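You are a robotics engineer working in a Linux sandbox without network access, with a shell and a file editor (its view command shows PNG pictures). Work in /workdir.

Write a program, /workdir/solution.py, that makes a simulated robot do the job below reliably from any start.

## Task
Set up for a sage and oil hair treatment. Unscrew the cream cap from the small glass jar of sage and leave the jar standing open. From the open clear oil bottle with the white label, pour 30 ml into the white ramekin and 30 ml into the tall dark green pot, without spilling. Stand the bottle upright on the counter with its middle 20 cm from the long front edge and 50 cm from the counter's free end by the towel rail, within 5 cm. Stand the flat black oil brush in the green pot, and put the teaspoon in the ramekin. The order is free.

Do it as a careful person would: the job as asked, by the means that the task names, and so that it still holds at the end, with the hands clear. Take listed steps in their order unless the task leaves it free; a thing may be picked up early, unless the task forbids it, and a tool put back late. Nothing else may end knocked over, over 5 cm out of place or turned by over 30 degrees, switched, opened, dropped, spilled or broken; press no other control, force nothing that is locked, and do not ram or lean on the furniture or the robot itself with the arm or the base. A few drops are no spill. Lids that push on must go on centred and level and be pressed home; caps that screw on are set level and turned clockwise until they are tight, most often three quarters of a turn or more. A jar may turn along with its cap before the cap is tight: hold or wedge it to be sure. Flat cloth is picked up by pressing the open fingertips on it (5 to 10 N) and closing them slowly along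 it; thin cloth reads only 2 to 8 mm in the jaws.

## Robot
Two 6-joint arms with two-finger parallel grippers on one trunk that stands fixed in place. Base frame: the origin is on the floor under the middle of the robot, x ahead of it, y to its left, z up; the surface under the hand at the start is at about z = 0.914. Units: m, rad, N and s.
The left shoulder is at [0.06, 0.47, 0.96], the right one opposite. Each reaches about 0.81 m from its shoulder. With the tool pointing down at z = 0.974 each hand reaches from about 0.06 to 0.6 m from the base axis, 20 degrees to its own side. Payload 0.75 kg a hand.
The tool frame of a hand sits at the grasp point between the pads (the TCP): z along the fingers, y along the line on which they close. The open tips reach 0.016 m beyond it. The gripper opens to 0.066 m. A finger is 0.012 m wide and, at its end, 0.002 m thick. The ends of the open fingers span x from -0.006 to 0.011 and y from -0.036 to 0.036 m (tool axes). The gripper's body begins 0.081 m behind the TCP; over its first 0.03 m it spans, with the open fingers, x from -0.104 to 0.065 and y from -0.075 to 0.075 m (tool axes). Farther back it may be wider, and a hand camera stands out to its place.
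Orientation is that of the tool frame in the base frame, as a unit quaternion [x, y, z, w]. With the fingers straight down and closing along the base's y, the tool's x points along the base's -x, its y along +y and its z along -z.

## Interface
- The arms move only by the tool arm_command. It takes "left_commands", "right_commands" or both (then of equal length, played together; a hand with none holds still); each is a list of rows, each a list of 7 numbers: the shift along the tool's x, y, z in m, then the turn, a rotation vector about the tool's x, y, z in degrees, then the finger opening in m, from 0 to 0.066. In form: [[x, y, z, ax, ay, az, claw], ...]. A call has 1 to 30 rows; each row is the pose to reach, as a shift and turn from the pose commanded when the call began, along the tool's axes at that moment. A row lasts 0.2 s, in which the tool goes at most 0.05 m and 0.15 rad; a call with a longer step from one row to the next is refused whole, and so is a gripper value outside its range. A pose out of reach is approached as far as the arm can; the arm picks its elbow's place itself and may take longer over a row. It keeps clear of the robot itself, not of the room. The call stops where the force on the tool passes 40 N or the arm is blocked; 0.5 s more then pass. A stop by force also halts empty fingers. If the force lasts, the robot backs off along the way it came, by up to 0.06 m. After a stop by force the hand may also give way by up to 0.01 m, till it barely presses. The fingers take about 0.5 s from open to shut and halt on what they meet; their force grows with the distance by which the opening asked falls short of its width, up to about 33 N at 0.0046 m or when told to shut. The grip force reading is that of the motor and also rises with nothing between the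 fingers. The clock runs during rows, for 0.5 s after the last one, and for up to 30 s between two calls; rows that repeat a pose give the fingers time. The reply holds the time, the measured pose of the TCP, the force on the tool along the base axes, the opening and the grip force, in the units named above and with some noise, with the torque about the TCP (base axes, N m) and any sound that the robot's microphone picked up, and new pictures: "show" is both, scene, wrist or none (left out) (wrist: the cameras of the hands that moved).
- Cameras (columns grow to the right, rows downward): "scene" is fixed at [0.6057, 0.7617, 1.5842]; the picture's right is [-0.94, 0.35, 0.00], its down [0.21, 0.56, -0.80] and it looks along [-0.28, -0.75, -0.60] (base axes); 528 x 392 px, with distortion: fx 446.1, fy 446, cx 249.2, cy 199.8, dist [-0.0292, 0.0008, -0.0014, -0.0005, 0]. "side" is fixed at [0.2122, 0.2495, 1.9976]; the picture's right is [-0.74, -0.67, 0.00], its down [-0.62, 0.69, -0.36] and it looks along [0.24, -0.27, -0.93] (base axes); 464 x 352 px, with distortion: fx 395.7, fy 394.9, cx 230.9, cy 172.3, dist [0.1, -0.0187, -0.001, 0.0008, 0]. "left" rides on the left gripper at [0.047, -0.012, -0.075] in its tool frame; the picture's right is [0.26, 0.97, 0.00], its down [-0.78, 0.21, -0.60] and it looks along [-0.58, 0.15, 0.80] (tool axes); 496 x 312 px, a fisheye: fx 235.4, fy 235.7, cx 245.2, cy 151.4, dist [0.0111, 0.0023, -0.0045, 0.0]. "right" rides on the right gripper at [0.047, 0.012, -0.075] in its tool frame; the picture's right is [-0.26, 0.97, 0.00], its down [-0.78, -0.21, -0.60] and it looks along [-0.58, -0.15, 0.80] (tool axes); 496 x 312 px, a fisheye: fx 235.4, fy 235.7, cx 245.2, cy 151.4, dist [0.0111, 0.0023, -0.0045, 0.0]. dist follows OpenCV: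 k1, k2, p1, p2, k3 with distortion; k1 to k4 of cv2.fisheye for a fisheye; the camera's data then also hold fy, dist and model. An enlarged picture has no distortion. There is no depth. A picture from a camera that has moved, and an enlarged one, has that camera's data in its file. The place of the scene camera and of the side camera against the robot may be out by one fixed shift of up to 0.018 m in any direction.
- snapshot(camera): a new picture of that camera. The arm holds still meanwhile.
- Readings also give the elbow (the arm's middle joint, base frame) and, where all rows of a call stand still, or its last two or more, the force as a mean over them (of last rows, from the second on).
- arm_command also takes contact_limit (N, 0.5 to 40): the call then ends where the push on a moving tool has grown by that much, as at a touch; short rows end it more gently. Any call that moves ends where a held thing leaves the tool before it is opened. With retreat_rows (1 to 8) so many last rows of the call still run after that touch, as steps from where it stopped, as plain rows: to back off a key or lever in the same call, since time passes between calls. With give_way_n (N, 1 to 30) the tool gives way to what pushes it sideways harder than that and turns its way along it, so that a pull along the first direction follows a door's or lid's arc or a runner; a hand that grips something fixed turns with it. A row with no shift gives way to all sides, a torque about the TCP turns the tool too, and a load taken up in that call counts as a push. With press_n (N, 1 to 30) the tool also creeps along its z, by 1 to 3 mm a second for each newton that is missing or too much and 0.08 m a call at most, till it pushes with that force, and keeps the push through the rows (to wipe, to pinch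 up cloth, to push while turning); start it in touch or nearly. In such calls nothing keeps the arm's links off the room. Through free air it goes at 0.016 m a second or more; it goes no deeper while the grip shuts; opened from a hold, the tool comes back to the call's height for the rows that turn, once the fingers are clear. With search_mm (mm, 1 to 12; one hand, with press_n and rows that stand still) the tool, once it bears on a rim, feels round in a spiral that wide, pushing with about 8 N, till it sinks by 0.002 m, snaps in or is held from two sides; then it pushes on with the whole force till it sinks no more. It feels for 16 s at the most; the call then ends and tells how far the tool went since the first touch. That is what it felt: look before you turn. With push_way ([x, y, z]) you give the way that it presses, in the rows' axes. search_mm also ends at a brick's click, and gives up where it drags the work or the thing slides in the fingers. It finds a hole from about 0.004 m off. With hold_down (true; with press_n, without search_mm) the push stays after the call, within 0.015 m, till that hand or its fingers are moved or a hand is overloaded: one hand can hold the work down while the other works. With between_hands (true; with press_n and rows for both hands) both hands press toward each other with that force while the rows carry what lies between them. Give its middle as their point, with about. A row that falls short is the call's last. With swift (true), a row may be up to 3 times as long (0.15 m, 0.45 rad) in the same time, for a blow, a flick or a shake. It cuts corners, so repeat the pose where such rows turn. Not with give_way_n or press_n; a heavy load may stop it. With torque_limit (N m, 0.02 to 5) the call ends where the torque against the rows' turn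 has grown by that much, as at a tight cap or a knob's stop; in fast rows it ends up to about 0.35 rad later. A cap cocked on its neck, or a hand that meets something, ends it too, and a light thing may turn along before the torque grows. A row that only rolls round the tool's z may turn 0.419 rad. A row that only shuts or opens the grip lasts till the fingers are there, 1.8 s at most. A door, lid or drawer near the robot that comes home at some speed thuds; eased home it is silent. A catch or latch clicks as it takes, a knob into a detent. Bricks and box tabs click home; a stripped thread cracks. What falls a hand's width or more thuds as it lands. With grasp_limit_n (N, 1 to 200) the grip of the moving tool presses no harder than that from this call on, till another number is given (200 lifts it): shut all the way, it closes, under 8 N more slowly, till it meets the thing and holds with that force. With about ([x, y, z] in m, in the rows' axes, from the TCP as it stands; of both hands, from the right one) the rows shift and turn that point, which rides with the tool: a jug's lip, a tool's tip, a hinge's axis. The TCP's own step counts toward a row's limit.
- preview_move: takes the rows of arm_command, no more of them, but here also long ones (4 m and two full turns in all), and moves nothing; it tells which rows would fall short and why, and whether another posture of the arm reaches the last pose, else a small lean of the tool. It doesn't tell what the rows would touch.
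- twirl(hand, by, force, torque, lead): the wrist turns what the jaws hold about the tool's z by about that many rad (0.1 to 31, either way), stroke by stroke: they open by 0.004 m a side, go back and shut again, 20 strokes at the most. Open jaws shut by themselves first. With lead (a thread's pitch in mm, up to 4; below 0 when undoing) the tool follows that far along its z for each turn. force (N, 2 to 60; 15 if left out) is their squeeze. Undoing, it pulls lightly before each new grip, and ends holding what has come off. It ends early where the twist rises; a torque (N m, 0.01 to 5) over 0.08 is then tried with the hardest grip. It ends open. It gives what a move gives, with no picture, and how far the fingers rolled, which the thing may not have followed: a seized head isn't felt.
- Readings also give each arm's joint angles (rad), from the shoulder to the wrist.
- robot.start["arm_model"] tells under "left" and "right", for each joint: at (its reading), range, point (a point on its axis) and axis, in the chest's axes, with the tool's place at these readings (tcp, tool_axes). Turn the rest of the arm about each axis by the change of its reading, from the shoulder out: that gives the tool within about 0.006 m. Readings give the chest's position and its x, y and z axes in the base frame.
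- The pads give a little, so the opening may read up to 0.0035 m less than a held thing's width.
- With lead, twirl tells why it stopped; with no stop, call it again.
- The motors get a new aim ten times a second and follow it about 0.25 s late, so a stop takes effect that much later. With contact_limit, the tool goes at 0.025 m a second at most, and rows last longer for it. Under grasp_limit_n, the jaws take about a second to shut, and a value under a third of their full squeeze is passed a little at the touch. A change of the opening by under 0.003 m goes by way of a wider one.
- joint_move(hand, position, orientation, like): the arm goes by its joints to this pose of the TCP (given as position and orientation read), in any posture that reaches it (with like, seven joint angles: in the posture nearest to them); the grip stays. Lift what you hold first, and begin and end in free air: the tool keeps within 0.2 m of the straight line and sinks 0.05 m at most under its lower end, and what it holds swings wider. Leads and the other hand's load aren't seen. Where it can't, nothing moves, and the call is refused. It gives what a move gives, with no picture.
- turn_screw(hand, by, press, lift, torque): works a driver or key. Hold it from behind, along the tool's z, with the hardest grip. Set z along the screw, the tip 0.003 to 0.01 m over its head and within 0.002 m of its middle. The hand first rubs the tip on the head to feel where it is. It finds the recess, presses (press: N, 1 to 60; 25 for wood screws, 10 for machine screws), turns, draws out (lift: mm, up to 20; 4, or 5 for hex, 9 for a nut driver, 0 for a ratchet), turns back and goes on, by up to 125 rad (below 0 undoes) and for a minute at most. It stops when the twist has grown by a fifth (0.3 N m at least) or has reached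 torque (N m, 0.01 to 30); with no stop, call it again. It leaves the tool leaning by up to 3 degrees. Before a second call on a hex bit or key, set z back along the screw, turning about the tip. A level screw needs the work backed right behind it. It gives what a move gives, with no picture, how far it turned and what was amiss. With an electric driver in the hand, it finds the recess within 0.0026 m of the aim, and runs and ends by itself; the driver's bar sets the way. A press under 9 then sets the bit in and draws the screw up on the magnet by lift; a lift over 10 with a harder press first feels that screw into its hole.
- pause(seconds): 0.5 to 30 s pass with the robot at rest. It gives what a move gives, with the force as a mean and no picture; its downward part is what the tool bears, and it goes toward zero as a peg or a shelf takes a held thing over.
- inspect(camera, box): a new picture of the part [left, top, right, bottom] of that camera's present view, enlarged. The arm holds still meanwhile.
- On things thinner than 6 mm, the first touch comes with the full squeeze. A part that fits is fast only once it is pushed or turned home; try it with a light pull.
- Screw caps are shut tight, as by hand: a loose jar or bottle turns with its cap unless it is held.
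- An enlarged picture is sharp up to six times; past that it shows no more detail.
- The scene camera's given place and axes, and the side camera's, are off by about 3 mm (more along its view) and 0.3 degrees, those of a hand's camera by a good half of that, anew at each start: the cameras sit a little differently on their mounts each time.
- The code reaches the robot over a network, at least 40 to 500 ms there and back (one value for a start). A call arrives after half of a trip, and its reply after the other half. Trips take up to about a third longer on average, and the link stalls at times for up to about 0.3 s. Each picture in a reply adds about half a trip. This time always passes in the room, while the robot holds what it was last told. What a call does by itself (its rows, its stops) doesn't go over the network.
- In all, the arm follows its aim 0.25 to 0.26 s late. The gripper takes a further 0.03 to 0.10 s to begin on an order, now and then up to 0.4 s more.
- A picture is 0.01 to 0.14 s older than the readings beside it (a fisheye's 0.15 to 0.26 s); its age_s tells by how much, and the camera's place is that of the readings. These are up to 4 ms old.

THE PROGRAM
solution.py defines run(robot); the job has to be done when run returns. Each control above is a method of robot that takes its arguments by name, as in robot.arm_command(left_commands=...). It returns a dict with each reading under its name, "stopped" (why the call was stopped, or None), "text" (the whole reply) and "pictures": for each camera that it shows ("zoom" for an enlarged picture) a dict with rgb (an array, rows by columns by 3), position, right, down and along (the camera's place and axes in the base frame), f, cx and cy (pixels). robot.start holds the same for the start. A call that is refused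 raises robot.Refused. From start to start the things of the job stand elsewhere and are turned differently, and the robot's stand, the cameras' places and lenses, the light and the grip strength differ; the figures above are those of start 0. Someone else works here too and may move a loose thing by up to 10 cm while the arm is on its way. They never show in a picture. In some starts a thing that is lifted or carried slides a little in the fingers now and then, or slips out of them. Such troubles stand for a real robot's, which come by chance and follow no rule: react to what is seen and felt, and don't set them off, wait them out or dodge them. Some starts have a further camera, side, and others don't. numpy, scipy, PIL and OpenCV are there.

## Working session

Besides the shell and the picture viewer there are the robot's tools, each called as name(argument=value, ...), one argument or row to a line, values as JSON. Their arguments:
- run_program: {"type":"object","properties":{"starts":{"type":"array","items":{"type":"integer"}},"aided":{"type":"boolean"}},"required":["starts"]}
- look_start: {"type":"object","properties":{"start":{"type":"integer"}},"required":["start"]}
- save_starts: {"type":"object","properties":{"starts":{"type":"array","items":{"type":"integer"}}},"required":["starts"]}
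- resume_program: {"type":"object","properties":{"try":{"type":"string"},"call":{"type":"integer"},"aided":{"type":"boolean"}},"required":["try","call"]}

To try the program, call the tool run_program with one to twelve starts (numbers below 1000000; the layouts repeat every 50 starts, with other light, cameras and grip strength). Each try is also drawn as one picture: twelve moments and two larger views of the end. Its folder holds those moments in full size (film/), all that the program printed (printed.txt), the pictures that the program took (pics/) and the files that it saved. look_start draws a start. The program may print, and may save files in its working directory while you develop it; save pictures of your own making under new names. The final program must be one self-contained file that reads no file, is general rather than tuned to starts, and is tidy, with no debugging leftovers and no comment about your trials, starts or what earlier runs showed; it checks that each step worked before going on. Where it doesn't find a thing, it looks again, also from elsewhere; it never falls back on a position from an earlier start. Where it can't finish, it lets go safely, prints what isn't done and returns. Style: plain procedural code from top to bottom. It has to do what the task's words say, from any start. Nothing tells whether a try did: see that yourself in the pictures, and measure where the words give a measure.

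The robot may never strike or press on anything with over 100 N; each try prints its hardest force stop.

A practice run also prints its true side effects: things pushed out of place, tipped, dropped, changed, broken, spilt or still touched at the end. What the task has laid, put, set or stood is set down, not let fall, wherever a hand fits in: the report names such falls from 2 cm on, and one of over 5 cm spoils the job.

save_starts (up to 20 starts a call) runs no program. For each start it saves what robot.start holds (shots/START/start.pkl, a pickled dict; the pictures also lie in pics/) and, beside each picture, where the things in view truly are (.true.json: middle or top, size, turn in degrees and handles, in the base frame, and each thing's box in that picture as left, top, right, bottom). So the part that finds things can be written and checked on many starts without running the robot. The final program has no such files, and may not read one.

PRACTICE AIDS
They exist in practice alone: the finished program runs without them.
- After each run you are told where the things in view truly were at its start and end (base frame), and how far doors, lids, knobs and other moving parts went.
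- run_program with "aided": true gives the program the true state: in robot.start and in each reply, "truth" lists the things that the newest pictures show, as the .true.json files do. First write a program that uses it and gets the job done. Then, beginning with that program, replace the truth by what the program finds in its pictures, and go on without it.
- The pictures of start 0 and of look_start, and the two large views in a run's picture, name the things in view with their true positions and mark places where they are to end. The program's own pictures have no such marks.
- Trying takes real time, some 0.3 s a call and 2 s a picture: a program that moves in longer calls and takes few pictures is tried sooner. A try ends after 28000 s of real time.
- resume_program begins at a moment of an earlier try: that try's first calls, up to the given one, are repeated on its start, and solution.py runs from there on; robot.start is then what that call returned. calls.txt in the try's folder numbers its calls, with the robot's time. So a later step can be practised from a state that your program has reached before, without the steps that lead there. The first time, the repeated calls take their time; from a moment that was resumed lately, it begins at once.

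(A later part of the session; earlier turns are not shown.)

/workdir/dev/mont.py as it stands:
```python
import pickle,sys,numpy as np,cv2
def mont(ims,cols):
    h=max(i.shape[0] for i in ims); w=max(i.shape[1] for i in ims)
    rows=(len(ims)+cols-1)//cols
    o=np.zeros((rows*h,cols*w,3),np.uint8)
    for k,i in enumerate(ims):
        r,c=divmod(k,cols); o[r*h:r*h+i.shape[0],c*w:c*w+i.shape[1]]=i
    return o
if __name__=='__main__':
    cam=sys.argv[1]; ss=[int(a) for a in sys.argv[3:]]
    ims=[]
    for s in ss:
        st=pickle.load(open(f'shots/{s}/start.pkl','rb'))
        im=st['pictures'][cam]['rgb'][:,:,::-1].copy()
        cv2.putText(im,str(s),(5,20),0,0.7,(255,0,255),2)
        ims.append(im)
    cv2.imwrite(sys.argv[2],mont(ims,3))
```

```bash
cd /workdir; cat dev/dbg.py; cat dev/lv4.py; cat dev/tips.py; cat dev/lib.py; ls runs | tail -20
```

```text
# ======== debugging layer (not part of the final program)
import pickle, time as _time, sys as _sys, copy as _copy, os as _os
LOG=[]; TXT=[]; PICS=[]; TRUTH={}; CKPT={}
TN={'jar':'sage jar','open jar':'sage jar','bottle':'coconut oil bottle','ramekin':'oil dish','pot':'brush pot','brush':'oil brush','spoon':'teaspoon','cap':'spice jar lid'}
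def say(*a):
    TXT.append(f"[{len(LOG)} p{len(PICS)-1} t{S.reply['clock']:.0f}] "+' '.join(np.array2string(x,precision=4,suppress_small=True,max_line_width=200) if isinstance(x,np.ndarray) else (f'{x:.3g}' if isinstance(x,(float,np.floating)) else str(x)) for x in a))
_print=print
def print(*a): _print(*a); say('PRINT',*a)
_call=call
def call(control,**arguments):
    t0=_time.time(); r=_call(control,**arguments)
    LOG.append(dict(control=control,args=arguments,r={k:v for k,v in r.items() if k!='pictures'},wall=_time.time()-t0))
    if control not in('snapshot','inspect'):
        ex=[l for l in r['text'].split('\n') if l.strip() and not l.startswith(('left_','right_','chest','clock','stops so far')) and 'allow' not in l]
        if ex: say('REPLY',control,' | '.join(ex)[:400])
    if r.get('truth'): TRUTH.update({t['name']:t for t in r['truth']})
    return r
def state(): return _copy.deepcopy({k:v for k,v in vars(S).items() if k not in('robot','map','fixed','sightings','reply','troubles')})
def bare(p): return {k:v for k,v in p.items() if k not in('colours','plain','even','free')}
def keep(p):
    if p is not None:
        p['n']=len(LOG); p['i']=len(PICS); p['S']=dict(state(),reply={k:v for k,v in S.reply.items() if k not in('pictures','truth','text','arm_model')}); p['truth']=dict(TRUTH)
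        f=_sys._getframe(2); p['why']=[]
        while f and f.f_code.co_name!='run': p['why'].append(f.f_code.co_name); f=f.f_back
        PICS.append(p)
        if len(PICS)>24:
            PICS[-24]=bare(PICS[-24])
    return p
_hp=hand_picture; _reg=register; _fp=fixed_picture
def hand_picture(hand): return keep(_hp(hand))
def fixed_picture(camera,points=None): return keep(_fp(camera,points))
def register(picture,search=False):
    a=picture['pose']; m=_reg(picture,search); j=untwist(inv(a)@picture['pose'])
    say('  reg',picture.get('camera'),round(m[0],2),int(m[1]),(j[:3]*1000).round(1),np.degrees(j[3:]).round(1)); return m
def off(name,pose):
    t=TRUTH.get(TN[name])
    if not t: return ''
    c=apply(pose,[[0,0,{'brush':.004,'spoon':.007,'jar':.047}.get(name,HEIGHT.get(name,0)/2)]])[0]
    return f"true{((c-t['centre'])*1000).round().astype(int).tolist()} yaw{np.degrees(wrap(np.arctan2(pose[1,0],pose[0,0])-rad(t['yaw']))):.0f} tilt{np.degrees(np.arccos(np.clip(pose[2,2],-1,1))):.0f}/{t.get('tilt')}"
def wrapped(name,after):
    f=globals()[name]
    def g(*a,**k):
        before=state(); r=f(*a,**k); after(before,r,*a,**k); return r
    globals()[name]=g
def delta(a,b): j=untwist(inv(a)@b); return f"d{(j[:3]*1000).round(1).tolist()} r{np.degrees(j[3:]).round(1).tolist()}"
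_fit=fit
def fit(name,views,*a,**k):
    r=_fit(name,views,*a,**k)
    if _sys._getframe(3).f_code.co_name not in('look_over','g') or _sys._getframe(1).f_code.co_name!='refit': say('   fit',name,[p.get('i') for p,_ in views][:3],r[1],r[2],delta(np.eye(4),r[0]))
    return r
wrapped('look_at',lambda b,r,name,hand: say('look_at',name,hand,delta(b['place'][name],S.place[name]),off(name,S.place[name])))
wrapped('look_in_hand',lambda b,r,hand: say('in_hand',hand,S.held[hand][0],delta(b['held'][hand][1],S.held[hand][1]),'gap',S.reply[hand+'_finger_gap'],off(S.held[hand][0],tool_pose(hand)@S.held[hand][1])))
wrapped('look_over',lambda b,r: [say('look_over MOVED',n,delta(b['place'][n],S.place[n]),off(n,S.place[n])) for n in S.place if n in b['place'] and not np.allclose(b['place'][n],S.place[n])])
wrapped('search',lambda b,r,n: say('SEARCH',n,off(n,S.place[n])))
wrapped('survey',lambda b,r: say('survey',list(S.fixed),S.edge,S.end,(np.array([S.edge+.135,S.end-.78])-TRUTH['counter front']['top'][:2]).round(3) if TRUTH else '',[n+' '+off(n,p) for n,p in S.place.items()],[np.degrees(S.error[h][:6]).round(1) for h in HANDS]))
wrapped('oil_level',lambda b,r,p,pose,low,high: say('LEVEL',r,low,high,'window',np.degrees(window_angle(inv(p['pose']@inv(p['mount']))@pose))))
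wrapped('tip',lambda b,r,hand,amount,side: say('TIP',hand,amount,f'{np.degrees(tilt_for(amount)):.2f} {np.degrees(r[0]):.2f}',r[1]))
wrapped('pour_some',lambda b,r,hand,name,amount,side: say('POURED',name,f"want {amount:.1f} got {b['oil']-S.oil:.1f} sum {S.poured[name]:.1f} left {S.oil:.1f} e {np.degrees(S.tilt_error):.2f} miss {mouth_miss(hand,name,side)*1e3:.1f}"))
wrapped('fingers',lambda b,r,hand,claw: say('fingers',hand,claw,r,'z',tool_pose(hand)[2,3]-COUNTER,'F',np.array(S.reply[hand+'_contact_force'])))
wrapped('glide',lambda b,r,hand,pose,**k: say(' glide',hand,r,((tool_pose(hand)[:3,3]-pose[:3,3])*1000).round(1)) if k.get('rounds') in (0,1,4) else None)
wrapped('reach',lambda b,r,hand,*a: say('reach',hand,np.degrees(r[1][[0,-1]]).round().astype(int).tolist()))
wrapped('check_place',lambda b,r,name,*a: say('check_place',name,delta(b['place'][name],S.place[name]),off(name,S.place[name])))
wrapped('roll_to',lambda b,r,hand,a,*k: say(' roll',hand,np.degrees([a,joints(hand)[5]]).round(1),[(tool_pose(h)[:3,3]*1e3).round().astype(int).tolist() for h in HANDS],S.reply[hand+'_finger_gap']) if _sys._getframe(2).f_code.co_name=='unscrew' else None)
wrapped('fit_label',lambda b,r,p,pose,e: say('   fit label',r[1],r[2]*1e3,delta(pose,r[0])))
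wrapped('see_bristles',lambda b,r,hand,p: say('BRISTLES',r,delta(b['held'][hand][1],S.held[hand][1]),off('brush',tool_pose(hand)@S.held[hand][1]),'end',((apply(tool_pose(hand)@S.held[hand][1],[(.1,0,.005)])[0]-S.place['pot'][:3,3])*1e3).round()))
wrapped('leaning_in',lambda b,r,name,v,p: say('LEAN',name,r[1],len(p)))
_attempt=attempt
def attempt(text,step,*a,**kw):
    import traceback
    if not text.startswith('find'): say('=====',text); CKPT[len(LOG)]=dict(state(),sightings=_copy.deepcopy(S.sightings),text=text)
    if any(k in text for k in SKIP): return False
    def logged(*a):
        try: step(*a)
        except GiveUp: raise
        except Exception: TXT.append(traceback.format_exc()); raise
    try: return _attempt(text,logged,*a,**kw)
    except Exception:
        TXT.append(traceback.format_exc()); _print(traceback.format_exc()[-500:])
        try: recover()
        except Exception: TXT.append(traceback.format_exc())
    finally: open('trace.txt','w').write('\n'.join(TXT)+'\n')
_run=run
def run(robot):
    import traceback
    TRUTH.update({t['name']:t for t in robot.start.get('truth',[])})
    if NO_SIDE(robot): robot.start['pictures'].pop('side',None)
    t0=_time.time()
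    try: _run(robot)
    except Exception:
        TXT.append(traceback.format_exc()); _print(traceback.format_exc()[-600:])
    TXT.append(f'real {_time.time()-t0:.0f} cpu {_time.process_time():.0f} poured {S.poured}')
    def packed(p): p=bare(p); p['rgb']=cv2.imencode('.png',p['rgb'])[1]; return p
    for k in range(0,len(PICS),25): pickle.dump([packed(p) for p in PICS[k:k+25]],open(f'p{k//25:02d}.pkl','wb'))
    pickle.dump(dict(start=robot.start,log=LOG,ckpt=CKPT,S=dict(state(),sightings=S.sightings,fixed={c:bare(p) for c,p in S.fixed.items()}),map={c:v[:2] for c,v in getattr(S,'map',{}).items()}),open('log.pkl','wb'))
    open('trace.txt','w').write('\n'.join(TXT)+'\n')
SKIP=()
def NO_SIDE(robot): return int(abs(robot.start['pictures']['scene']['position'][0])*1e4)%3==0
exec(open('/workdir/dev/lib.py').read())
ims=[]
for run in sys.argv[1:]:
    d=load(run); row=[]
    for p in d['pics']:
        i=p['i']
        if p['camera'] in HANDS and p['why'][0]=='look_in_hand' and p['why'][2] in('pour_some','pour') and i+1<len(d['pics']):
            p=restore(d,i); h=p['camera']; nxt=d['pics'][i+1]['S']
            if h not in nxt['held']: continue
            pose=tool_pose(h)@nxt['held'][h][1]; oil=nxt['oil'] or 120
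            eye=toward_camera(p,pose)[0]; A=np.arctan2(eye[1],eye[0])+rad(np.arange(-65,65,1.)); lev=BOTTLE_FLOOR+oil/ML_PER_METRE
            Z=lev+np.arange(.014,-.014,-.0002)
            im=sample(p,p['rgb'].astype(np.float32),apply(pose,on_wall(A[None],Z[:,None],OIL_RADIUS)))[0]; im=np.ascontiguousarray((im*170/np.percentile(im,80)).clip(0,255).astype(np.uint8))
            im[70,:12]=im[70,-12:]=(0,255,255); cv2.putText(im,f"{oil:.1f} w{np.degrees(window_angle(nxt['held'][h][1])):.0f}",(2,12),0,.4,(0,0,255)); row.append(im)
    ims+=(row+[np.zeros_like(row[0])]*10)[:10]
show(ims,10)
exec(open('/workdir/dev/lib.py').read())
for run in sys.argv[1:]:
    d=load(run); L=d['log']
    for n,l in enumerate(L):
        if l['control']=='pause' and L[n-1]['control']=='arm_command':
            pic=next(p for p in d['pics'] if p['n']>n); S.__dict__.update(pic['S'])
            if not S.held: continue
            h=next(iter(S.held)); g=S.held[h][1]; o=[]
            for k in (n-2,n-1,n):
                S.reply=L[k]['r']; o.append(np.degrees(np.arccos((tool_pose(h)@g)[2,2])))
            if o[1]<60: continue
            tr=[t for t in L[n]['r'].get('truth') or [] if t['name']==TN['bottle']]
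            nx=d['pics'][pic['i']+1]['S']
            got=S.oil-nx['oil']; e=rad(np.linspace(-3,3,601)); am=outflow(rad(o[2])+e,l['args']['seconds'])
            print(run[4:],n,np.round(o,2),'sec',round(l['args']['seconds'],1),'true',tr[0].get('tilt') if tr else '','got %.1f'%got,'implied e %.2f'%np.degrees(e[np.abs(am-got).argmin()]),'dt %.2f'%(L[pic['n']-1]['r'].get('clock',0)-L[pic['n']-2]['r']['clock']),'age',pic.get('age_s'),len(L[n-1]['args'][h+'_commands']),'lag %.2f'%(L[n]['r']['clock']-L[n-1]['r']['clock']-l['args']['seconds']))
# offline access to the library and to logged runs
import sys,pickle,json,os,glob,numpy as np,cv2
sys.path.insert(0,'/workdir/dev')
from mont import mont
for f in sorted(glob.glob('/workdir/src/[a-y]_*.py')): exec(compile(open(f).read(),f,'exec'))
def load(run):
    d=pickle.load(open(f'/workdir/runs/{run}/log.pkl','rb')); S.__dict__.update(d['S'])
    d['pics']=[dict(p,rgb=cv2.imdecode(p['rgb'],1)) for f in sorted(glob.glob(f'/workdir/runs/{run}/p[0-9]*.pkl')) for p in pickle.load(open(f,'rb'))]; return d
def show(ims,cols,name='a',scale=1):
    m=mont([np.ascontiguousarray(np.clip(i,0,255).astype(np.uint8)[...,::-1]) if i.ndim==3 else cv2.cvtColor(np.clip(i,0,255).astype(np.uint8),cv2.COLOR_GRAY2BGR) for i in ims],cols)
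    if scale!=1: m=cv2.resize(m,None,fx=scale,fy=scale,interpolation=cv2.INTER_AREA)
    cv2.imwrite(f'/workdir/v/{name}.png',m)
def draw(im,pic,pts,col=(255,0,255),k=1):
    for u in project(pic,np.asarray(pts)).reshape(-1,2):
        if np.isfinite(u).all() and abs(u).max()<5000: cv2.circle(im,tuple(int(v) for v in np.round(((u+.5)*k-.5)*16)),8,col,-1,cv2.LINE_AA,4)
np.set_printoptions(precision=4,suppress=True,linewidth=170)
TN={'jar':'sage jar','bottle':'coconut oil bottle','ramekin':'oil dish','pot':'brush pot','brush':'oil brush','spoon':'teaspoon','cap':'spice jar lid'}
SHOTS=sorted(int(n) for n in os.listdir('/workdir/shots'))
def shot(n):
    st=pickle.load(open(f'/workdir/shots/{n}/start.pkl','rb')); T={}; B={}
    for c in ('side','scene'):
        th=json.load(open(f'/workdir/shots/{n}/pics/000_{c}.true.json'))['things']; T.update({t['name']:t for t in th}); B[c]={t['name']:t['box'] for t in th if 'box' in t}
    P={c:dict(p,camera=c,pose=camera_pose(p)) for c,p in st['pictures'].items()}
    return st,T,B,P
def ring(r,z,n=24):
    a=np.arange(n)*2*np.pi/n; return np.c_[r*np.cos(a),r*np.sin(a),np.full(n,z)]
def fix_shift(T,B,P):
    'moves the fixed cameras so that the true boxes fit'
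    for c in B:
        def res(x):
            out=[]
            for k in ('jar','bottle','ramekin','pot','cap'):
                if TN[k] in B[c]:
                    t=T[TN[k]]; sx,sy,sz=np.array(t['size'])/2
                    pts=apply(shift(t['centre'])@spin(2,rad(t['yaw'])),np.array(combos([-sx,sx],[-sy,sy],[-sz,sz])).T)
                    u=project(dict(P[c],pose=shift(x)@P[c]['pose']),pts); b=np.array(B[c][TN[k]])
                    out+=list((u.min(0)+u.max(0))/2-(b[:2]+b[2:])/2)
            return np.r_[out,x/.01]
        x=least_squares(res,np.zeros(3),x_scale=.01,loss='soft_l1').x; P[c]['pose']=shift(x)@P[c]['pose']
def layouts():
    f='/workdir/dev/layouts.pkl'
    if not os.path.exists(f):
        L=[]
        for n in range(50):
            st,T,B,P=shot(n); e=T['counter front']['top']
            L.append(dict(edge=e[0]-.135,end=e[1]+.78,place={k:np.r_[T[TN[k]]['centre'][:2],rad(T[TN[k]]['yaw'])] for k in TN if k!='cap'}))
        pickle.dump(L,open(f,'wb'))
    return pickle.load(open(f,'rb'))
def restore(d,i):
    'state of the program at picture i, and the prepared picture'
    p=dict(d['pics'][i]); S.__dict__.update(p['S']); return prepare(p)
def lean_of(d,i,hand):
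    'S.held after picture i (from the next picture)'
    return d['pics'][i+1]['S']['held'][hand][1]
014_start7
015_start24
015_start25
015_start27
015_start28
015_start33
015_start39
016_start27
016_start32
016_start33
016_start40
016_start5
016_start6
017_start250
017_start251
017_start252
017_start253
017_start256
017_start260
017_start261
```

```bash
cd /workdir; grep -E "LEVEL|TIP|POURED|in_hand.*bottle|fit label|PRINT|=====" runs/017_start253/trace.txt | cut -c1-200 | head -90; python dev/lv4.py 017_start253 017_start250 017_start260 017_start251 017_start252 017_start256 017_start261; python dev/tips.py 017_start253 017_start250 017_start260
```

```text
[0 p-1 t0] ===== survey the counter
[36 p19 t81] ===== pour 30 ml into the ramekin
[56 p24 t112]    fit label 0.948 0.745 d[-1.3, 1.9, 0.6] r[0.3, 0.2, 0.8]
[56 p24 t112]    fit label 0.948 0.102 d[0.0, -0.3, 0.0] r[0.0, 0.1, -0.2]
[56 p24 t112] in_hand right bottle d[-1.3, 1.9, 0.6] r[0.3, 0.2, 0.8] gap 0.0435 true[-2, -6, 1] yaw-4 tilt1/0
[61 p27 t120]    fit label 0.894 0.332 d[0.3, 0.4, -0.3] r[0.1, 0.0, 0.8]
[61 p27 t120]    fit label 0.894 0.295 d[-0.8, 2.6, -0.1] r[1.1, 0.7, 2.0]
[61 p27 t120] in_hand right bottle d[0.3, 0.4, -0.3] r[0.1, 0.0, 0.8] gap 0.0435 true[0, -8, 1] yaw-4 tilt0/1
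[65 p30 t124]    fit label 0.96 0.293 d[0.0, 0.1, -0.2] r[0.3, 0.2, 0.2]
[65 p30 t124] in_hand right bottle d[-0.0, 0.0, -0.0] r[0.0, 0.0, -0.0] gap 0.0435 true[1, -7, 1] yaw-3 tilt0/0
[65 p30 t124] LEVEL 0.0774 0.0632 0.0938 window 48.1
[65 p30 t124]    fit label 0.96 0.293 d[0.0, 0.1, -0.2] r[0.3, 0.2, 0.2]
[72 p32 t142] TIP right 18.6 84.89 84.40 4.1
[73 p33 t142]    fit label 0.967 0.0843 d[-0.2, 0.5, -0.1] r[0.3, 0.2, 0.3]
[73 p33 t142] in_hand right bottle d[-0.0, 0.0, -0.0] r[0.0, 0.0, -0.0] gap 0.0434 true[1, -7, 1] yaw-3 tilt0/1
[73 p33 t142] LEVEL 0.067 0.0566 0.0747 window 48.1
[73 p33 t142]    fit label 0.967 0.0843 d[-0.2, 0.5, -0.1] r[0.3, 0.2, 0.3]
[73 p33 t142] POURED ramekin want 18.6 got 16.9 sum 16.9 left 101.3 e -0.12 miss 2.3
[80 p35 t157] TIP right 8.1 85.56 85.76 1.3
[81 p36 t157]    fit label 0.933 0.0548 d[-0.2, 0.3, -0.0] r[0.3, 0.2, 0.4]
[81 p36 t157] in_hand right bottle d[-0.0, 0.0, -0.0] r[0.0, 0.0, -0.0] gap 0.0434 true[1, -7, 1] yaw-3 tilt0/1
[81 p36 t157] LEVEL 0.0626 0.0542 0.0679 window 48.1
[81 p36 t157]    fit label 0.933 0.0548 d[-0.2, 0.3, -0.0] r[0.3, 0.2, 0.4]
[81 p36 t157] POURED ramekin want 8.1 got 7.3 sum 24.2 left 94.0 e -0.20 miss 1.6
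[88 p38 t174] TIP right 3.6 85.72 85.59 2.9
[89 p39 t174]    fit label 0.93 0.337 d[0.2, 0.4, 0.1] r[0.3, 0.2, 0.3]
[89 p39 t174]    fit label 0.929 0.289 d[-0.8, 2.4, -0.3] r[0.7, 0.7, 2.2]
[89 p39 t174] in_hand right bottle d[0.2, 0.4, 0.1] r[0.3, 0.2, 0.3] gap 0.0434 true[1, -7, 2] yaw-3 tilt1/0
[89 p39 t174] LEVEL 0.062 0.0524 0.0638 window 47.8
[89 p39 t174]    fit label 0.93 0.0638 d[-0.1, 0.3, -0.0] r[0.2, 0.1, 0.1]
[89 p39 t174] POURED ramekin want 3.6 got 0.9 sum 25.1 left 93.1 e -0.62 miss 2.2
[96 p41 t190] TIP right 3.05 86.13 86.18 1.7
[97 p42 t190]    fit label 0.92 0.425 d[-0.5, 0.1, 0.1] r[0.2, 0.1, 0.2]
[97 p42 t190]    fit label 0.92 0.304 d[-0.3, 2.2, -0.1] r[0.5, 0.3, 2.7]
[97 p42 t190] in_hand right bottle d[-0.5, 0.1, 0.1] r[0.2, 0.1, 0.2] gap 0.0434 true[1, -7, 1] yaw-3 tilt1/1
[97 p42 t190] LEVEL 0.0619 0.0529 0.0632 window 47.5
[97 p42 t190]    fit label 0.92 0.0539 d[-0.1, 0.1, -0.0] r[0.2, 0.1, -0.1]
[97 p42 t190] POURED ramekin want 3.1 got 0.2 sum 25.3 left 92.9 e -1.10 miss 2.6
[104 p44 t208] TIP right 2.94 86.61 86.49 2.9
[105 p45 t208]    fit label 0.948 0.0947 d[-0.1, 0.2, -0.2] r[0.1, 0.1, 0.0]
[105 p45 t208] in_hand right bottle d[-0.0, -0.0, 0.0] r[-0.0, -0.0, 0.0] gap 0.0434 true[1, -7, 1] yaw-3 tilt1/1
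[105 p45 t208] LEVEL 0.0617 0.0523 0.0631 window 47.5
[105 p45 t208]    fit label 0.948 0.0947 d[-0.1, 0.2, -0.2] r[0.1, 0.1, 0.0]
[105 p45 t208] POURED ramekin want 2.9 got 0.3 sum 25.5 left 92.7 e -1.54 miss 1.9
[112 p47 t226] TIP right 4.47 87.45 87.24 3.5
[113 p48 t226]    fit label 0.847 0.652 d[-2.1, 2.3, -0.5] r[1.7, 1.8, 2.2]
[113 p48 t226]    fit label 0.834 0.336 d[0.7, 1.0, 0.0] r[-0.6, -0.4, 2.7]
[113 p48 t226] in_hand right bottle d[-2.1, 2.3, -0.5] r[1.7, 1.8, 2.2] gap 0.0431 true[0, -7, 1] yaw-2 tilt3/3
[113 p48 t226] LEVEL 0.0611 0.0507 0.063 window 45.4
[113 p48 t226]    fit label 0.881 0.196 d[-1.1, 1.1, -0.0] r[0.8, 0.9, -0.4]
[113 p48 t226] POURED ramekin want 4.5 got 1.0 sum 26.6 left 91.6 e -2.06 miss 4.9
[120 p50 t241] TIP right 3.45 87.87 88.15 0.8
[121 p51 t241]    fit label 0.893 0.406 d[-0.8, 1.1, -0.1] r[0.9, 1.0, -0.5]
[121 p51 t241]    fit label 0.921 0.364 d[0.1, 1.1, -0.0] r[-0.7, -0.0, 2.4]
[121 p51 t241] in_hand right bottle d[-0.9, 1.2, -0.1] r[1.0, 1.0, -0.6] gap 0.0431 true[1, -7, 0] yaw-3 tilt5/3
[121 p51 t241] LEVEL 0.0541 0.0523 0.0623 window 45.9
[121 p51 t241]    fit label 0.94 0.0861 d[-0.5, 0.4, -0.0] r[0.4, 0.4, -0.2]
[121 p51 t241] POURED ramekin want 3.4 got 11.4 sum 38.0 left 80.2 e -1.38 miss 6.4
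[121 p51 t241] ===== pour 30 ml into the pot
[127 p54 t251]    fit label 0.947 0.587 d[-1.1, 0.3, -0.3] r[0.4, 0.4, -0.3]
[127 p54 t251]    fit label 0.947 0.107 d[-0.7, 2.0, -0.1] r[1.4, 0.6, 0.6]
[127 p54 t251] in_hand right bottle d[-1.1, 0.3, -0.3] r[0.4, 0.4, -0.3] gap 0.0431 true[1, -6, 1] yaw-2 tilt0/2
[169 p61 t308]    fit label 0.98 1.62 d[2.1, 0.1, 0.4] r[0.5, -0.8, -1.8]
[169 p61 t308]    fit label 0.979 0.207 d[0.3, 0.0, -0.1] r[0.5, -0.5, 0.5]
[169 p61 t308] in_hand left bottle d[2.1, 0.1, 0.4] r[0.5, -0.8, -1.8] gap 0.0438 true[2, -1, 0] yaw3 tilt1/0
[173 p64 t314]    fit label 0.932 0.833 d[-1.1, -0.1, -0.0] r[-0.0, -0.0, 0.3]
[173 p64 t314]    fit label 0.932 0.29 d[2.0, 2.3, -0.2] r[1.2, -1.5, -1.3]
[173 p64 t314] in_hand left bottle d[-1.1, -0.1, -0.0] r[-0.0, -0.0, 0.3] gap 0.0438 true[3, -3, 1] yaw3 tilt0/1
[179 p67 t320]    fit label 0.919 0.658 d[0.7, 0.4, 0.4] r[0.0, -0.0, -0.3]
[179 p67 t320]    fit label 0.911 0.28 d[0.3, 1.1, -0.1] r[0.0, -0.2, -1.9]
[179 p67 t320] in_hand left bottle d[0.7, 0.4, 0.4] r[0.0, -0.0, -0.3] gap 0.0438 true[3, -3, 3] yaw3 tilt0/1
[179 p67 t320] LEVEL 0.054 0.0504 0.0578 window 59.8
[179 p67 t320]    fit label 0.919 0.0371 d[0.1, 0.1, -0.0] r[0.0, -0.0, -0.0]
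[185 p72 t325]    fit label 0.9 0.68 d[0.3, -0.8, -0.5] r[-0.0, 0.0, 0.0]
[185 p72 t325]    fit label 0.901 0.159 d[-0.4, -0.3, -0.1] r[-0.0, 0.3, -0.0]
[185 p72 t325] in_hand left bottle d[0.3, -0.8, -0.5] r[-0.0, 0.0, 0.0] gap 0.0438 true[3, -2, 2] yaw3 tilt1/1
[191 p75 t331]    fit label 0.893 0.633 d[-0.5, 0.3, -0.1] r[0.0, -0.0, 0.2]
[191 p75 t331]    fit label 0.903 0.341 d[2.1, 2.4, -0.2] r[1.4, -1.8, -1.1]
[191 p75 t331] in_hand left bottle d[-0.5, 0.3, -0.1] r[0.0, -0.0, 0.2] gap 0.0438 true[3, -2, 2] yaw3 tilt0/1
[191 p75 t331] LEVEL 0.0542 0.0504 0.0577 window 60.1
[191 p75 t331]    fit label 0.913 0.0435 d[0.0, 0.1, -0.0] r[0.0, -0.0, -0.1]
[198 p77 t347] TIP left 18.6 91.71 91.90 1.5
[199 p78 t347]    fit label 0.872 0.983 d[3.2, 2.1, -1.2] r[0.7, -1.2, 1.9]
[199 p78 t347]    fit label 0.874 0.381 d[0.7, 1.4, -0.0] r[0.3, -0.6, -1.4]
[199 p78 t347] in_hand left bottle d[3.2, 2.1, -1.2] r[0.7, -1.2, 1.9] gap 0.0426 true[3, -3, 2] yaw2 tilt1/3
[199 p78 t347] LEVEL 0.0362 0.0348 0.0505 window 62
[199 p78 t347]    fit label 0.887 0.163 d[1.6, 0.7, -0.2] r[0.7, -1.3, 0.5]
[199 p78 t347] POURED pot want 18.6 got 29.3 sum 29.3 left 51.0 e -0.96 miss 6.7
[199 p78 t347] ===== stand the bottle at its place
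[204 p81 t356]    fit label 0.964 0.579 d[2.3, 0.8, 0.1] r[0.9, -1.5, 0.4]
start253 69 [76.   84.4  84.41] sec 4.1 true 84 got 16.9 implied e -0.27 dt -141.80 age 0.179 7 lag 0.80
start253 77 [76.33 85.76 85.76] sec 1.3 true 85 got 7.3 implied e -0.29 dt -157.40 age 0.163 7 lag 0.80
start253 85 [76.5  85.59 85.59] sec 2.9 true 85 got 0.9 implied e -0.92 dt -174.40 age 0.163 7 lag 0.70
start253 93 [76.88 86.18 86.49] sec 1.7 true 86 got 0.2 implied e -1.98 dt -190.50 age 0.18 7 lag 0.70
start253 101 [77.9  86.49 86.5 ] sec 2.9 true 86 got 0.3 implied e -1.94 dt -207.90 age 0.188 7 lag 0.70
start253 109 [78.64 87.24 87.51] sec 3.5 true 87 got 1.0 implied e -2.64 dt -226.10 age 0.176 7 lag 0.80
start253 117 [78.7  88.15 88.25] sec 0.8 true 87 got 11.4 implied e -0.35 dt -241.30 age 0.174 7 lag 0.70
start253 195 [82.35 91.9  92.  ] sec 1.5 true 92 got 29.3 implied e 0.47 dt -346.80 age 0.178 7 lag 0.80
start250 67 [75.32 84.78 85.09] sec 2.2 true 85 got 19.4 implied e -0.19 dt -130.00 age 0.199 7 lag 0.60
start250 75 [76.2  85.04 85.01] sec 4.6 true 85 got 7.3 implied e 0.19 dt -147.70 age 0.194 7 lag 0.70
start250 83 [76.15 85.63 85.67] sec 2.0 true 86 got 3.4 implied e 0.10 dt -162.70 age 0.214 7 lag 0.60
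start250 103 [79.56 89.1  89.3 ] sec 1.9 true 89 got 15.8 implied e -0.55 dt -189.00 age 0.211 7 lag 0.60
start250 111 [80.67 89.94 89.97] sec 1.5 true 89 got 6.7 implied e -0.54 dt -203.90 age 0.214 7 lag 0.70
start250 119 [80.58 90.33 90.33] sec 1.2 true 91 got 8.8 implied e 0.67 dt -218.40 age 0.202 7 lag 0.70
start260 111 [75.99 84.67 84.83] sec 2.0 true 85 got 20.3 implied e 0.10 dt -181.80 age 0.201 7 lag 0.60
start260 119 [76.17 85.16 85.34] sec 2.1 true 85 got 6.5 implied e 0.00 dt -197.00 age 0.219 7 lag 0.60
start260 127 [76.21 85.51 85.79] sec 1.5 true 86 got 1.5 implied e -0.63 dt -211.40 age 0.21 7 lag 0.60
start260 135 [75.89 85.87 86.06] sec 0.5 true 86 got 3.2 implied e 0.08 dt -225.00 age 0.21 8 lag 0.60
start260 153 [79.86 88.87 89.06] sec 2.1 true 89 got 16.2 implied e -0.54 dt -249.50 age 0.204 7 lag 0.60
start260 161 [80.04 89.63 90.01] sec 2.1 true 90 got 7.4 implied e -0.74 dt -265.40 age 0.215 8 lag 0.60
start260 169 [80.42 90.18 90.18] sec 0.9 true 90 got 3.4 implied e -0.44 dt -280.00 age 0.203 8 lag 0.60
start260 177 [80.9  91.02 90.98] sec 0.5 true 91 got 4.0 implied e -0.39 dt -294.00 age 0.208 7 lag 0.60
```

View /workdir/v/a.png

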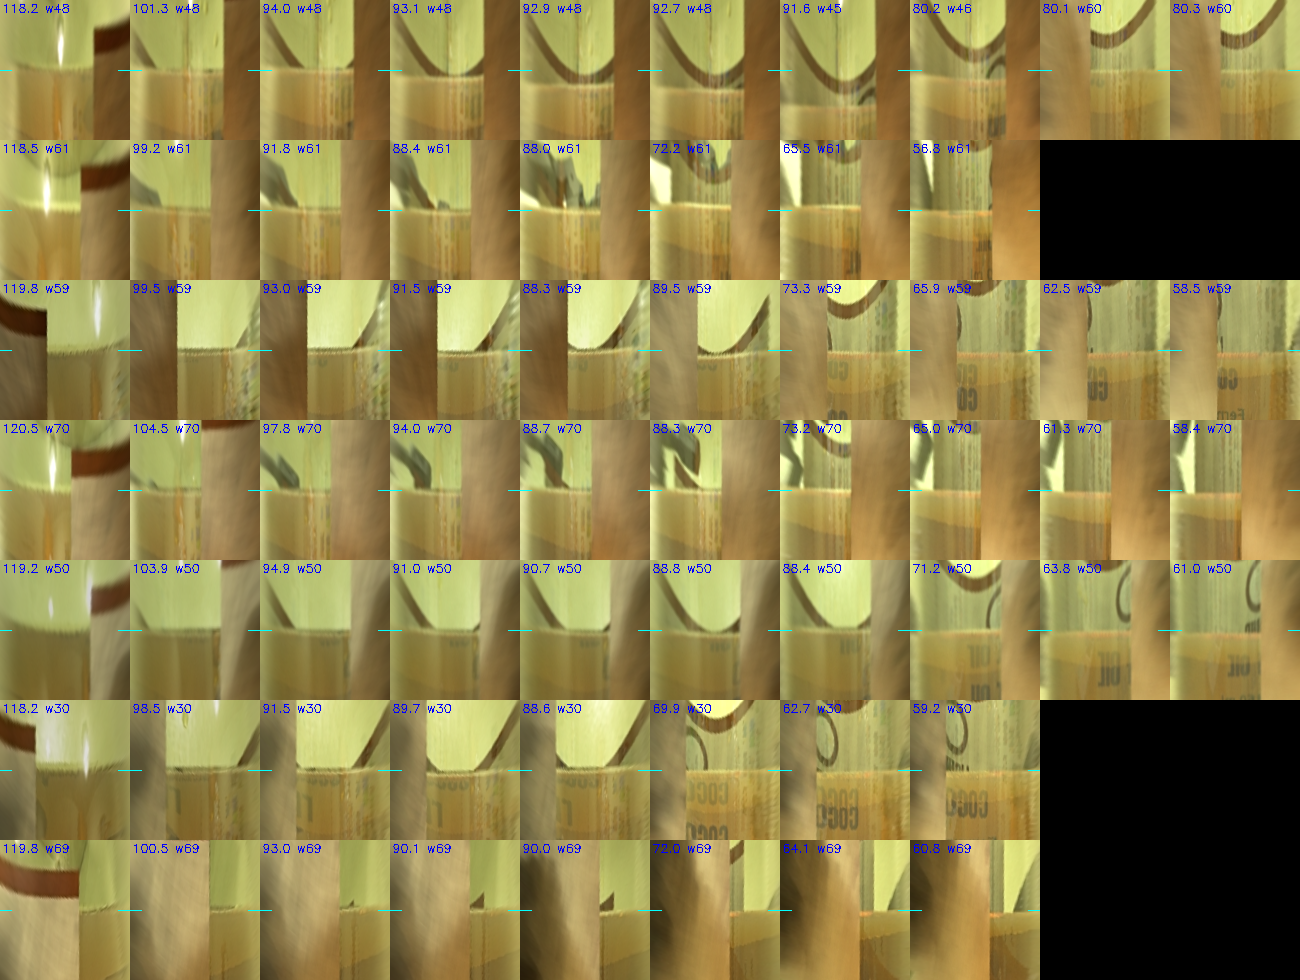

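```bash
cd /workdir; cat dev/mklev.py; ls -la dev/lev.pkl; ls runs | head -100 | tr '\n' ' '; nproc; free -g | head -2; cat src/c_see.py
```

```text
exec(open('/workdir/dev/lib.py').read())
import re
out=[]
for run in sorted(os.listdir('/workdir/runs')):
    if run[:3]<'012' or not os.path.exists(f'/workdir/runs/{run}/log.pkl'): continue
    d=load(run)
    for l in open(f'/workdir/runs/{run}/trace.txt'):
        m=re.match(r'\[\d+ p(\d+) t\d+\] LEVEL (\S+) (\S+) (\S+) window (\S+)',l)
        if not m: continue
        i=int(m[1]); p=restore(d,i); h=p['camera']
        if h not in HANDS or i+1>=len(d['pics']) or h not in d['pics'][i+1]['S']['held']: continue
        pose=tool_pose(h)@lean_of(d,i,h)
        out.append(dict(run=run,i=i,old=eval(m[2]),low=float(m[3]),high=float(m[4]),win=float(m[5]),pose=pose,p={k:(v.astype(np.float16) if k=='even' else v) for k,v in p.items() if k in('even','pose','f','fy','cx','cy','dist','model')}))
pickle.dump(out,open('/workdir/dev/lev.pkl','wb')); print(len(out))
-rw-r--r-- 1 agent agent 139366333 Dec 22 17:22 dev/lev.pkl
004_start3 006_start0 006_start3 007_start13 007_start3 007_start7 008_start0 008_start3 009_start0 009_start3 010_start1 010_start2 010_start4 010_start5 011_start1 011_start10 011_start11 011_start12 011_start14 011_start15 011_start2 011_start4 011_start5 011_start6 011_start8 011_start9 012_start16 012_start22 012_start26 012_start33 012_start39 012_start4 012_start43 012_start48 012_start5 012_start7 013_start17 013_start18 013_start19 013_start20 013_start21 013_start23 014_start26 014_start33 014_start39 014_start43 014_start48 014_start7 015_start24 015_start25 015_start27 015_start28 015_start33 015_start39 016_start27 016_start32 016_start33 016_start40 016_start5 016_start6 017_start250 017_start251 017_start252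 017_start253 017_start256 017_start260 017_start261 2
               total        used        free      shared  buff/cache   available
Mem:               3           0           3           0           0           3


# ---------------------------------------------------------------- cameras and the map of the counter

MAP_CORNER, MAP_SIZE, MAP_STEP = np.array([0.15, -0.8]), (720, 1360), 0.001


def camera_pose(picture):
    pose = shift(picture["position"])
    axes = np.stack([picture["right"], picture["down"], picture["along"]], 1)
    pose[:3, :3] = Rotation.from_matrix(axes).as_matrix()
    return pose


def project(picture, points):
    """Pixels of points in the picture, which holds its camera's true pose under "pose"."""
    local = (np.asarray(points) - picture["pose"][:3, 3]) @ picture["pose"][:3, :3]
    x, y, z = local[..., 0], local[..., 1], local[..., 2]
    k = picture.get("dist")
    if picture.get("model") == "fisheye":
        off_axis = np.hypot(x, y) + 1e-12
        angle = np.minimum(np.arctan2(off_axis, z), 1.6)
        scale = angle * np.polyval([k[3], k[2], k[1], k[0], 1], angle ** 2) / off_axis
        x, y = x * scale, y * scale
    else:
        x, y = x / np.maximum(z, 1e-3), y / np.maximum(z, 1e-3)
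        if k is not None:
            r2 = np.minimum(x * x + y * y, 1.5)
            gain = 1 + r2 * (k[0] + r2 * (k[1] + r2 * k[4]))
            x, y = (x * gain + 2 * k[2] * x * y + k[3] * (r2 + 2 * x * x),
                    y * gain + 2 * k[3] * x * y + k[2] * (r2 + 2 * y * y))
    return np.stack([picture["cx"] + picture["f"] * x, picture["cy"] + picture.get("fy", picture["f"]) * y], -1)


def sample(picture, image, points):
    """The image's values at a two-dimensional array of points, and which of the points are in the picture."""
    pixels = project(picture, points).astype(np.float32)
    height, width = image.shape[:2]
    seen = (pixels[..., 0] > 1) & (pixels[..., 0] < width - 2) & (pixels[..., 1] > 1) & (pixels[..., 1] < height - 2)
    return cv2.remap(image, pixels, None, cv2.INTER_LINEAR), seen


def pixel_size(picture, points):
    """The length on a level surface that one pixel covers at these points."""
    ray = points - picture["pose"][:3, 3]
    return (ray ** 2).sum(-1) / picture["f"] / np.maximum(-ray[..., 2], 1e-3)


def blur(image, sigma):
    return cv2.GaussianBlur(image, (0, 0), sigma)


def shrink(mask, size):
    return cv2.erode(mask.astype(np.uint8), np.ones((size, size))) > 0


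def bare_wood(picture):
    return shrink((picture["colours"][..., SOLID] < 0.5) & (open_view(picture, None) > 0.5), 5)


def grain(values, mask):
    """The fine pattern of the values inside the mask, with even contrast."""
    mask = mask.astype(np.float32)

    def mean(image, sigma):
        return blur(image * mask, sigma) / (blur(mask, sigma) + 1e-4)

    detail = (mean(values, 1.2) - mean(values, 4.8)) * mask
    return detail / np.sqrt(mean(detail ** 2, 9.6) + 0.03 ** 2)


def map_grid(cell):
    x, y = [MAP_CORNER[i] + MAP_STEP * (np.arange(MAP_SIZE[i] // cell) * cell + (cell - 1) / 2) for i in (0, 1)]
    return np.stack([*np.meshgrid(x, y, indexing="ij"), np.full((len(x), len(y)), COUNTER)], -1)


def build_map(pictures):
    """A view of the counter from straight above; its wood grain is what the hand cameras find their place by."""
    grid = map_grid(1)
    total, weight = np.zeros(MAP_SIZE, np.float32), np.zeros(MAP_SIZE, np.float32)
    for picture in pictures:
        image, seen = sample(picture, np.dstack([np.log(picture["rgb"][..., 1] + np.float32(10)), bare_wood(picture)]), grid)
        values, seen = image[..., 0], seen & (image[..., 1] > 0.9)
        shared = seen & (weight > 0)
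        if shared.sum() > 2000:
            values = values + np.median(total[shared] / weight[shared] - values[shared])
        inside = np.minimum(cv2.distanceTransform(seen.astype(np.uint8), cv2.DIST_L2, 3) / 20, 1)
        trust = (inside * (MAP_STEP / pixel_size(picture, grid)) ** 4).astype(np.float32)
        total += values * trust
        weight += trust
    wood = (weight > 0) & (grid[..., 0] > S.edge + 0.008) & (grid[..., 1] < S.end - 0.005)
    S.map = {}
    for cell in (4, 2, 1):
        values, mask = [cv2.resize(image, None, fx=1 / cell, fy=1 / cell, interpolation=cv2.INTER_AREA)
                        for image in (total / (weight + 1e-12), wood.astype(np.float32))]
        S.map[cell] = (grain(values, mask > 0.9), mask > 0.9, map_grid(cell))


def register(picture, search=False):
    """Moves the picture's pose until its wood grain lies on the map's. Gives the match and its area in square cm."""
    source = np.dstack([np.log(picture["rgb"][..., 1] + np.float32(10)), bare_wood(picture)])
    height = picture["pose"][2, 3] - COUNTER
    sources = {cell: blur(source, max(0.3, 0.3 * cell * MAP_STEP * picture["f"] / height)) for cell in S.map}

    def view(pose, cell, window):
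        posed, grid = dict(picture, pose=pose), S.map[cell][2][window]
        image, seen = sample(posed, sources[cell], grid)
        mask = seen & (image[..., 1] > 0.9) & (pixel_size(posed, grid) < 0.0025 + 0.0012 * cell)
        return grain(np.ascontiguousarray(image[..., 0]), mask), mask, grid

    pose = picture["pose"]
    rows, columns = np.nonzero(view(pose, 4, np.s_[:, :])[1])
    if len(rows) < 200:
        return 0.0, 0.0
    top, left = max(rows.min() - 5, 0), max(columns.min() - 5, 0)
    bottom, right = min(rows.max() + 6, MAP_SIZE[0] // 4), min(columns.max() + 6, MAP_SIZE[1] // 4)
    windows = {cell: np.s_[top * 4 // cell:bottom * 4 // cell, left * 4 // cell:right * 4 // cell] for cell in S.map}
    reach = 14 if search else 5
    around = np.pad(S.map[4][0], reach)[top:bottom + 2 * reach, left:right + 2 * reach]
    trials = []
    for turn in zip(*combos(*[rad([-7, -3.5, 0, 3.5, 7] if search else [0])] * 3)):
        trial = shift(pose[:3, 3]) @ twist(np.r_[0, 0, 0, turn]) @ shift(-pose[:3, 3]) @ pose
        pattern = view(trial, 4, windows[4])[0]
        score = cv2.matchTemplate(around, pattern, cv2.TM_CCORR) / (norm(pattern) + 1e-6)
        best = np.array(np.unravel_index(score.argmax(), score.shape))
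        trials.append((score.max(), shift(*(best - reach) * 4 * MAP_STEP, 0) @ trial))
    pose = max(trials, key=lambda trial: trial[0])[1]
    for cell, rounds in ((4, 15), (2, 6), (1, 3)):
        wanted, known = S.map[cell][0][windows[cell]], S.map[cell][1][windows[cell]]
        for _ in range(rounds):
            pattern, mask, grid = view(pose, cell, windows[cell])
            mask = shrink(mask & known, 3)
            if mask.sum() < 100:
                return 0.0, 0.0
            slope = np.stack(np.gradient((pattern + wanted) / 2, cell * MAP_STEP), -1)[mask]
            ray = grid[mask] - pose[:3, 3]
            slope = np.c_[slope, -(slope * ray[:, :2]).sum(1) / ray[:, 2]]
            jacobian = np.c_[slope, np.cross(ray, slope)]
            residual = pattern[mask] - wanted[mask]
            weighted = jacobian.T / (1 + (residual / 0.6) ** 2)
            step = np.linalg.solve(weighted @ jacobian + np.diag([100] * 3 + [10] * 3), weighted @ residual)
            pose = shift(pose[:3, 3]) @ twist(step) @ shift(-pose[:3, 3]) @ pose
            if np.abs(step).max() < 1e-4 * cell:
                break
    picture["pose"] = pose
    return float(np.corrcoef(pattern[mask], wanted[mask])[0, 1]), mask.sum() / 100


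def fixed_picture(camera, points=None):
    """A new picture of a fixed camera, enlarged round the points if any are given. None if they are out of view."""
    if points is None:
        picture = call("snapshot", camera=camera)["pictures"][camera]
    else:
        box = box_round(S.fixed[camera], points)
        if box is None:
            return None
        picture = call("inspect", camera=camera, box=box)["pictures"]["zoom"]
    return prepare(dict(picture, camera=camera, pose=S.fixed[camera]["pose"]))


def box_round(picture, points):
    pixels = project(picture, points).reshape(-1, 2)
    size = np.array(picture["rgb"].shape[1::-1])
    low, high = np.maximum(pixels.min(0) - 2, 0), np.minimum(pixels.max(0) + 2, size)
    return [int(v) for v in (*low, *high)] if (high - low > 12).all() else None


# ---------------------------------------------------------------- calibration of the arms

def sighting_miss(error, hand, q, pose):
    """How far (in about one standard deviation) the arm model with these errors is from a pose seen by the camera."""
    model = links(SHOULDER[hand] + error[6:], q + error[:6])[2]
    turn = Rotation.from_matrix(np.swapaxes(model[..., :3, :3], -1, -2) @ pose[..., :3, :3]).as_rotvec()
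    return np.concatenate([(pose[..., :3, 3] - model[..., :3, 3]) / 0.0015, turn / rad(0.4)], -1)


ERROR_SPREAD = np.r_[rad([1.5, 1.0, 1.0, 4.0, 3.0, 3.0]), 0.004, 0.004, 0.004]


def calibrate(hand):
    """Fits the arm's joint offsets to all its sightings; the newest counts most."""
    q, poses, trust = [np.array(column) for column in zip(*S.sightings[hand])]
    trust = trust * np.r_[np.ones(len(q) - 1), 3.0]
    spread = ERROR_SPREAD * np.r_[np.ones(6), np.full(3, 1 if S.map_placed else 4)]

    def misses(error):
        return np.r_[(sighting_miss(error, hand, q, poses) * trust[:, None]).ravel(), error / spread]

    S.error[hand] = least_squares(misses, S.error[hand], x_scale=spread, loss="soft_l1", f_scale=2).x


def hand_picture(hand):
    """A new picture of a hand's camera. Where it shows enough wood, it also improves the arm's calibration."""
    picture = dict(call("snapshot", camera=hand)["pictures"][hand], camera=hand)
    picture["mount"] = mount = inv(read_pose(hand)) @ camera_pose(picture)
    picture["pose"] = expected = tool_pose(hand) @ mount
    prepare(picture)
    rough = len(S.sightings[hand]) < 4
    for search in (False, True)[not S.sightings[hand]:1 + rough] if expected[2, 2] < -0.2 else ():
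        match, area = register(picture, search)
        jump = untwist(inv(expected) @ picture["pose"])
        plausible = rough or (norm(jump[:3]) < 0.015 and norm(jump[3:]) < rad(3))
        if match > 0.7 and area > 60 and plausible:
            S.sightings[hand].append((joints(hand), picture["pose"] @ inv(mount), min(1.0, np.sqrt(area / 400))))
            calibrate(hand)
            if not rough:
                picture["pose"] = tool_pose(hand) @ mount
            return picture
        picture["pose"] = expected
    return picture


def place_map(pictures):
    """Shifts, turns and scales the map, with the cameras and sightings that go with it, into the robot's frame."""
    middle = np.array([0.5, 0.0, COUNTER])

    def moved(x, pose):
        out = spin(2, x[2]) @ shift(-middle) @ pose
        out[..., :3, 3] = out[..., :3, 3] * (1 + x[3]) + middle + [x[0], x[1], 0]
        return out

    data = {hand: [np.array(column) for column in zip(*S.sightings[hand])] for hand in HANDS}
    spread = np.r_[0.012, 0.012, rad(0.4), 0.012, ERROR_SPREAD, ERROR_SPREAD]

    def misses(x):
        parts = [sighting_miss(error, hand, data[hand][0], moved(x, data[hand][1])) * data[hand][2][:, None]
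                 for hand, error in zip(HANDS, x[4:].reshape(2, -1))]
        return np.r_[np.concatenate(parts).ravel(), x / spread]

    x = least_squares(misses, np.zeros(len(spread)), x_scale=spread, loss="soft_l1", f_scale=2).x
    for hand, error in zip(HANDS, x[4:].reshape(2, -1)):
        S.error[hand] = error
        S.sightings[hand] = [(q, moved(x, pose), trust) for q, pose, trust in S.sightings[hand]]
    for picture in pictures:
        picture["pose"] = moved(x, picture["pose"])
    S.map_placed = True
```

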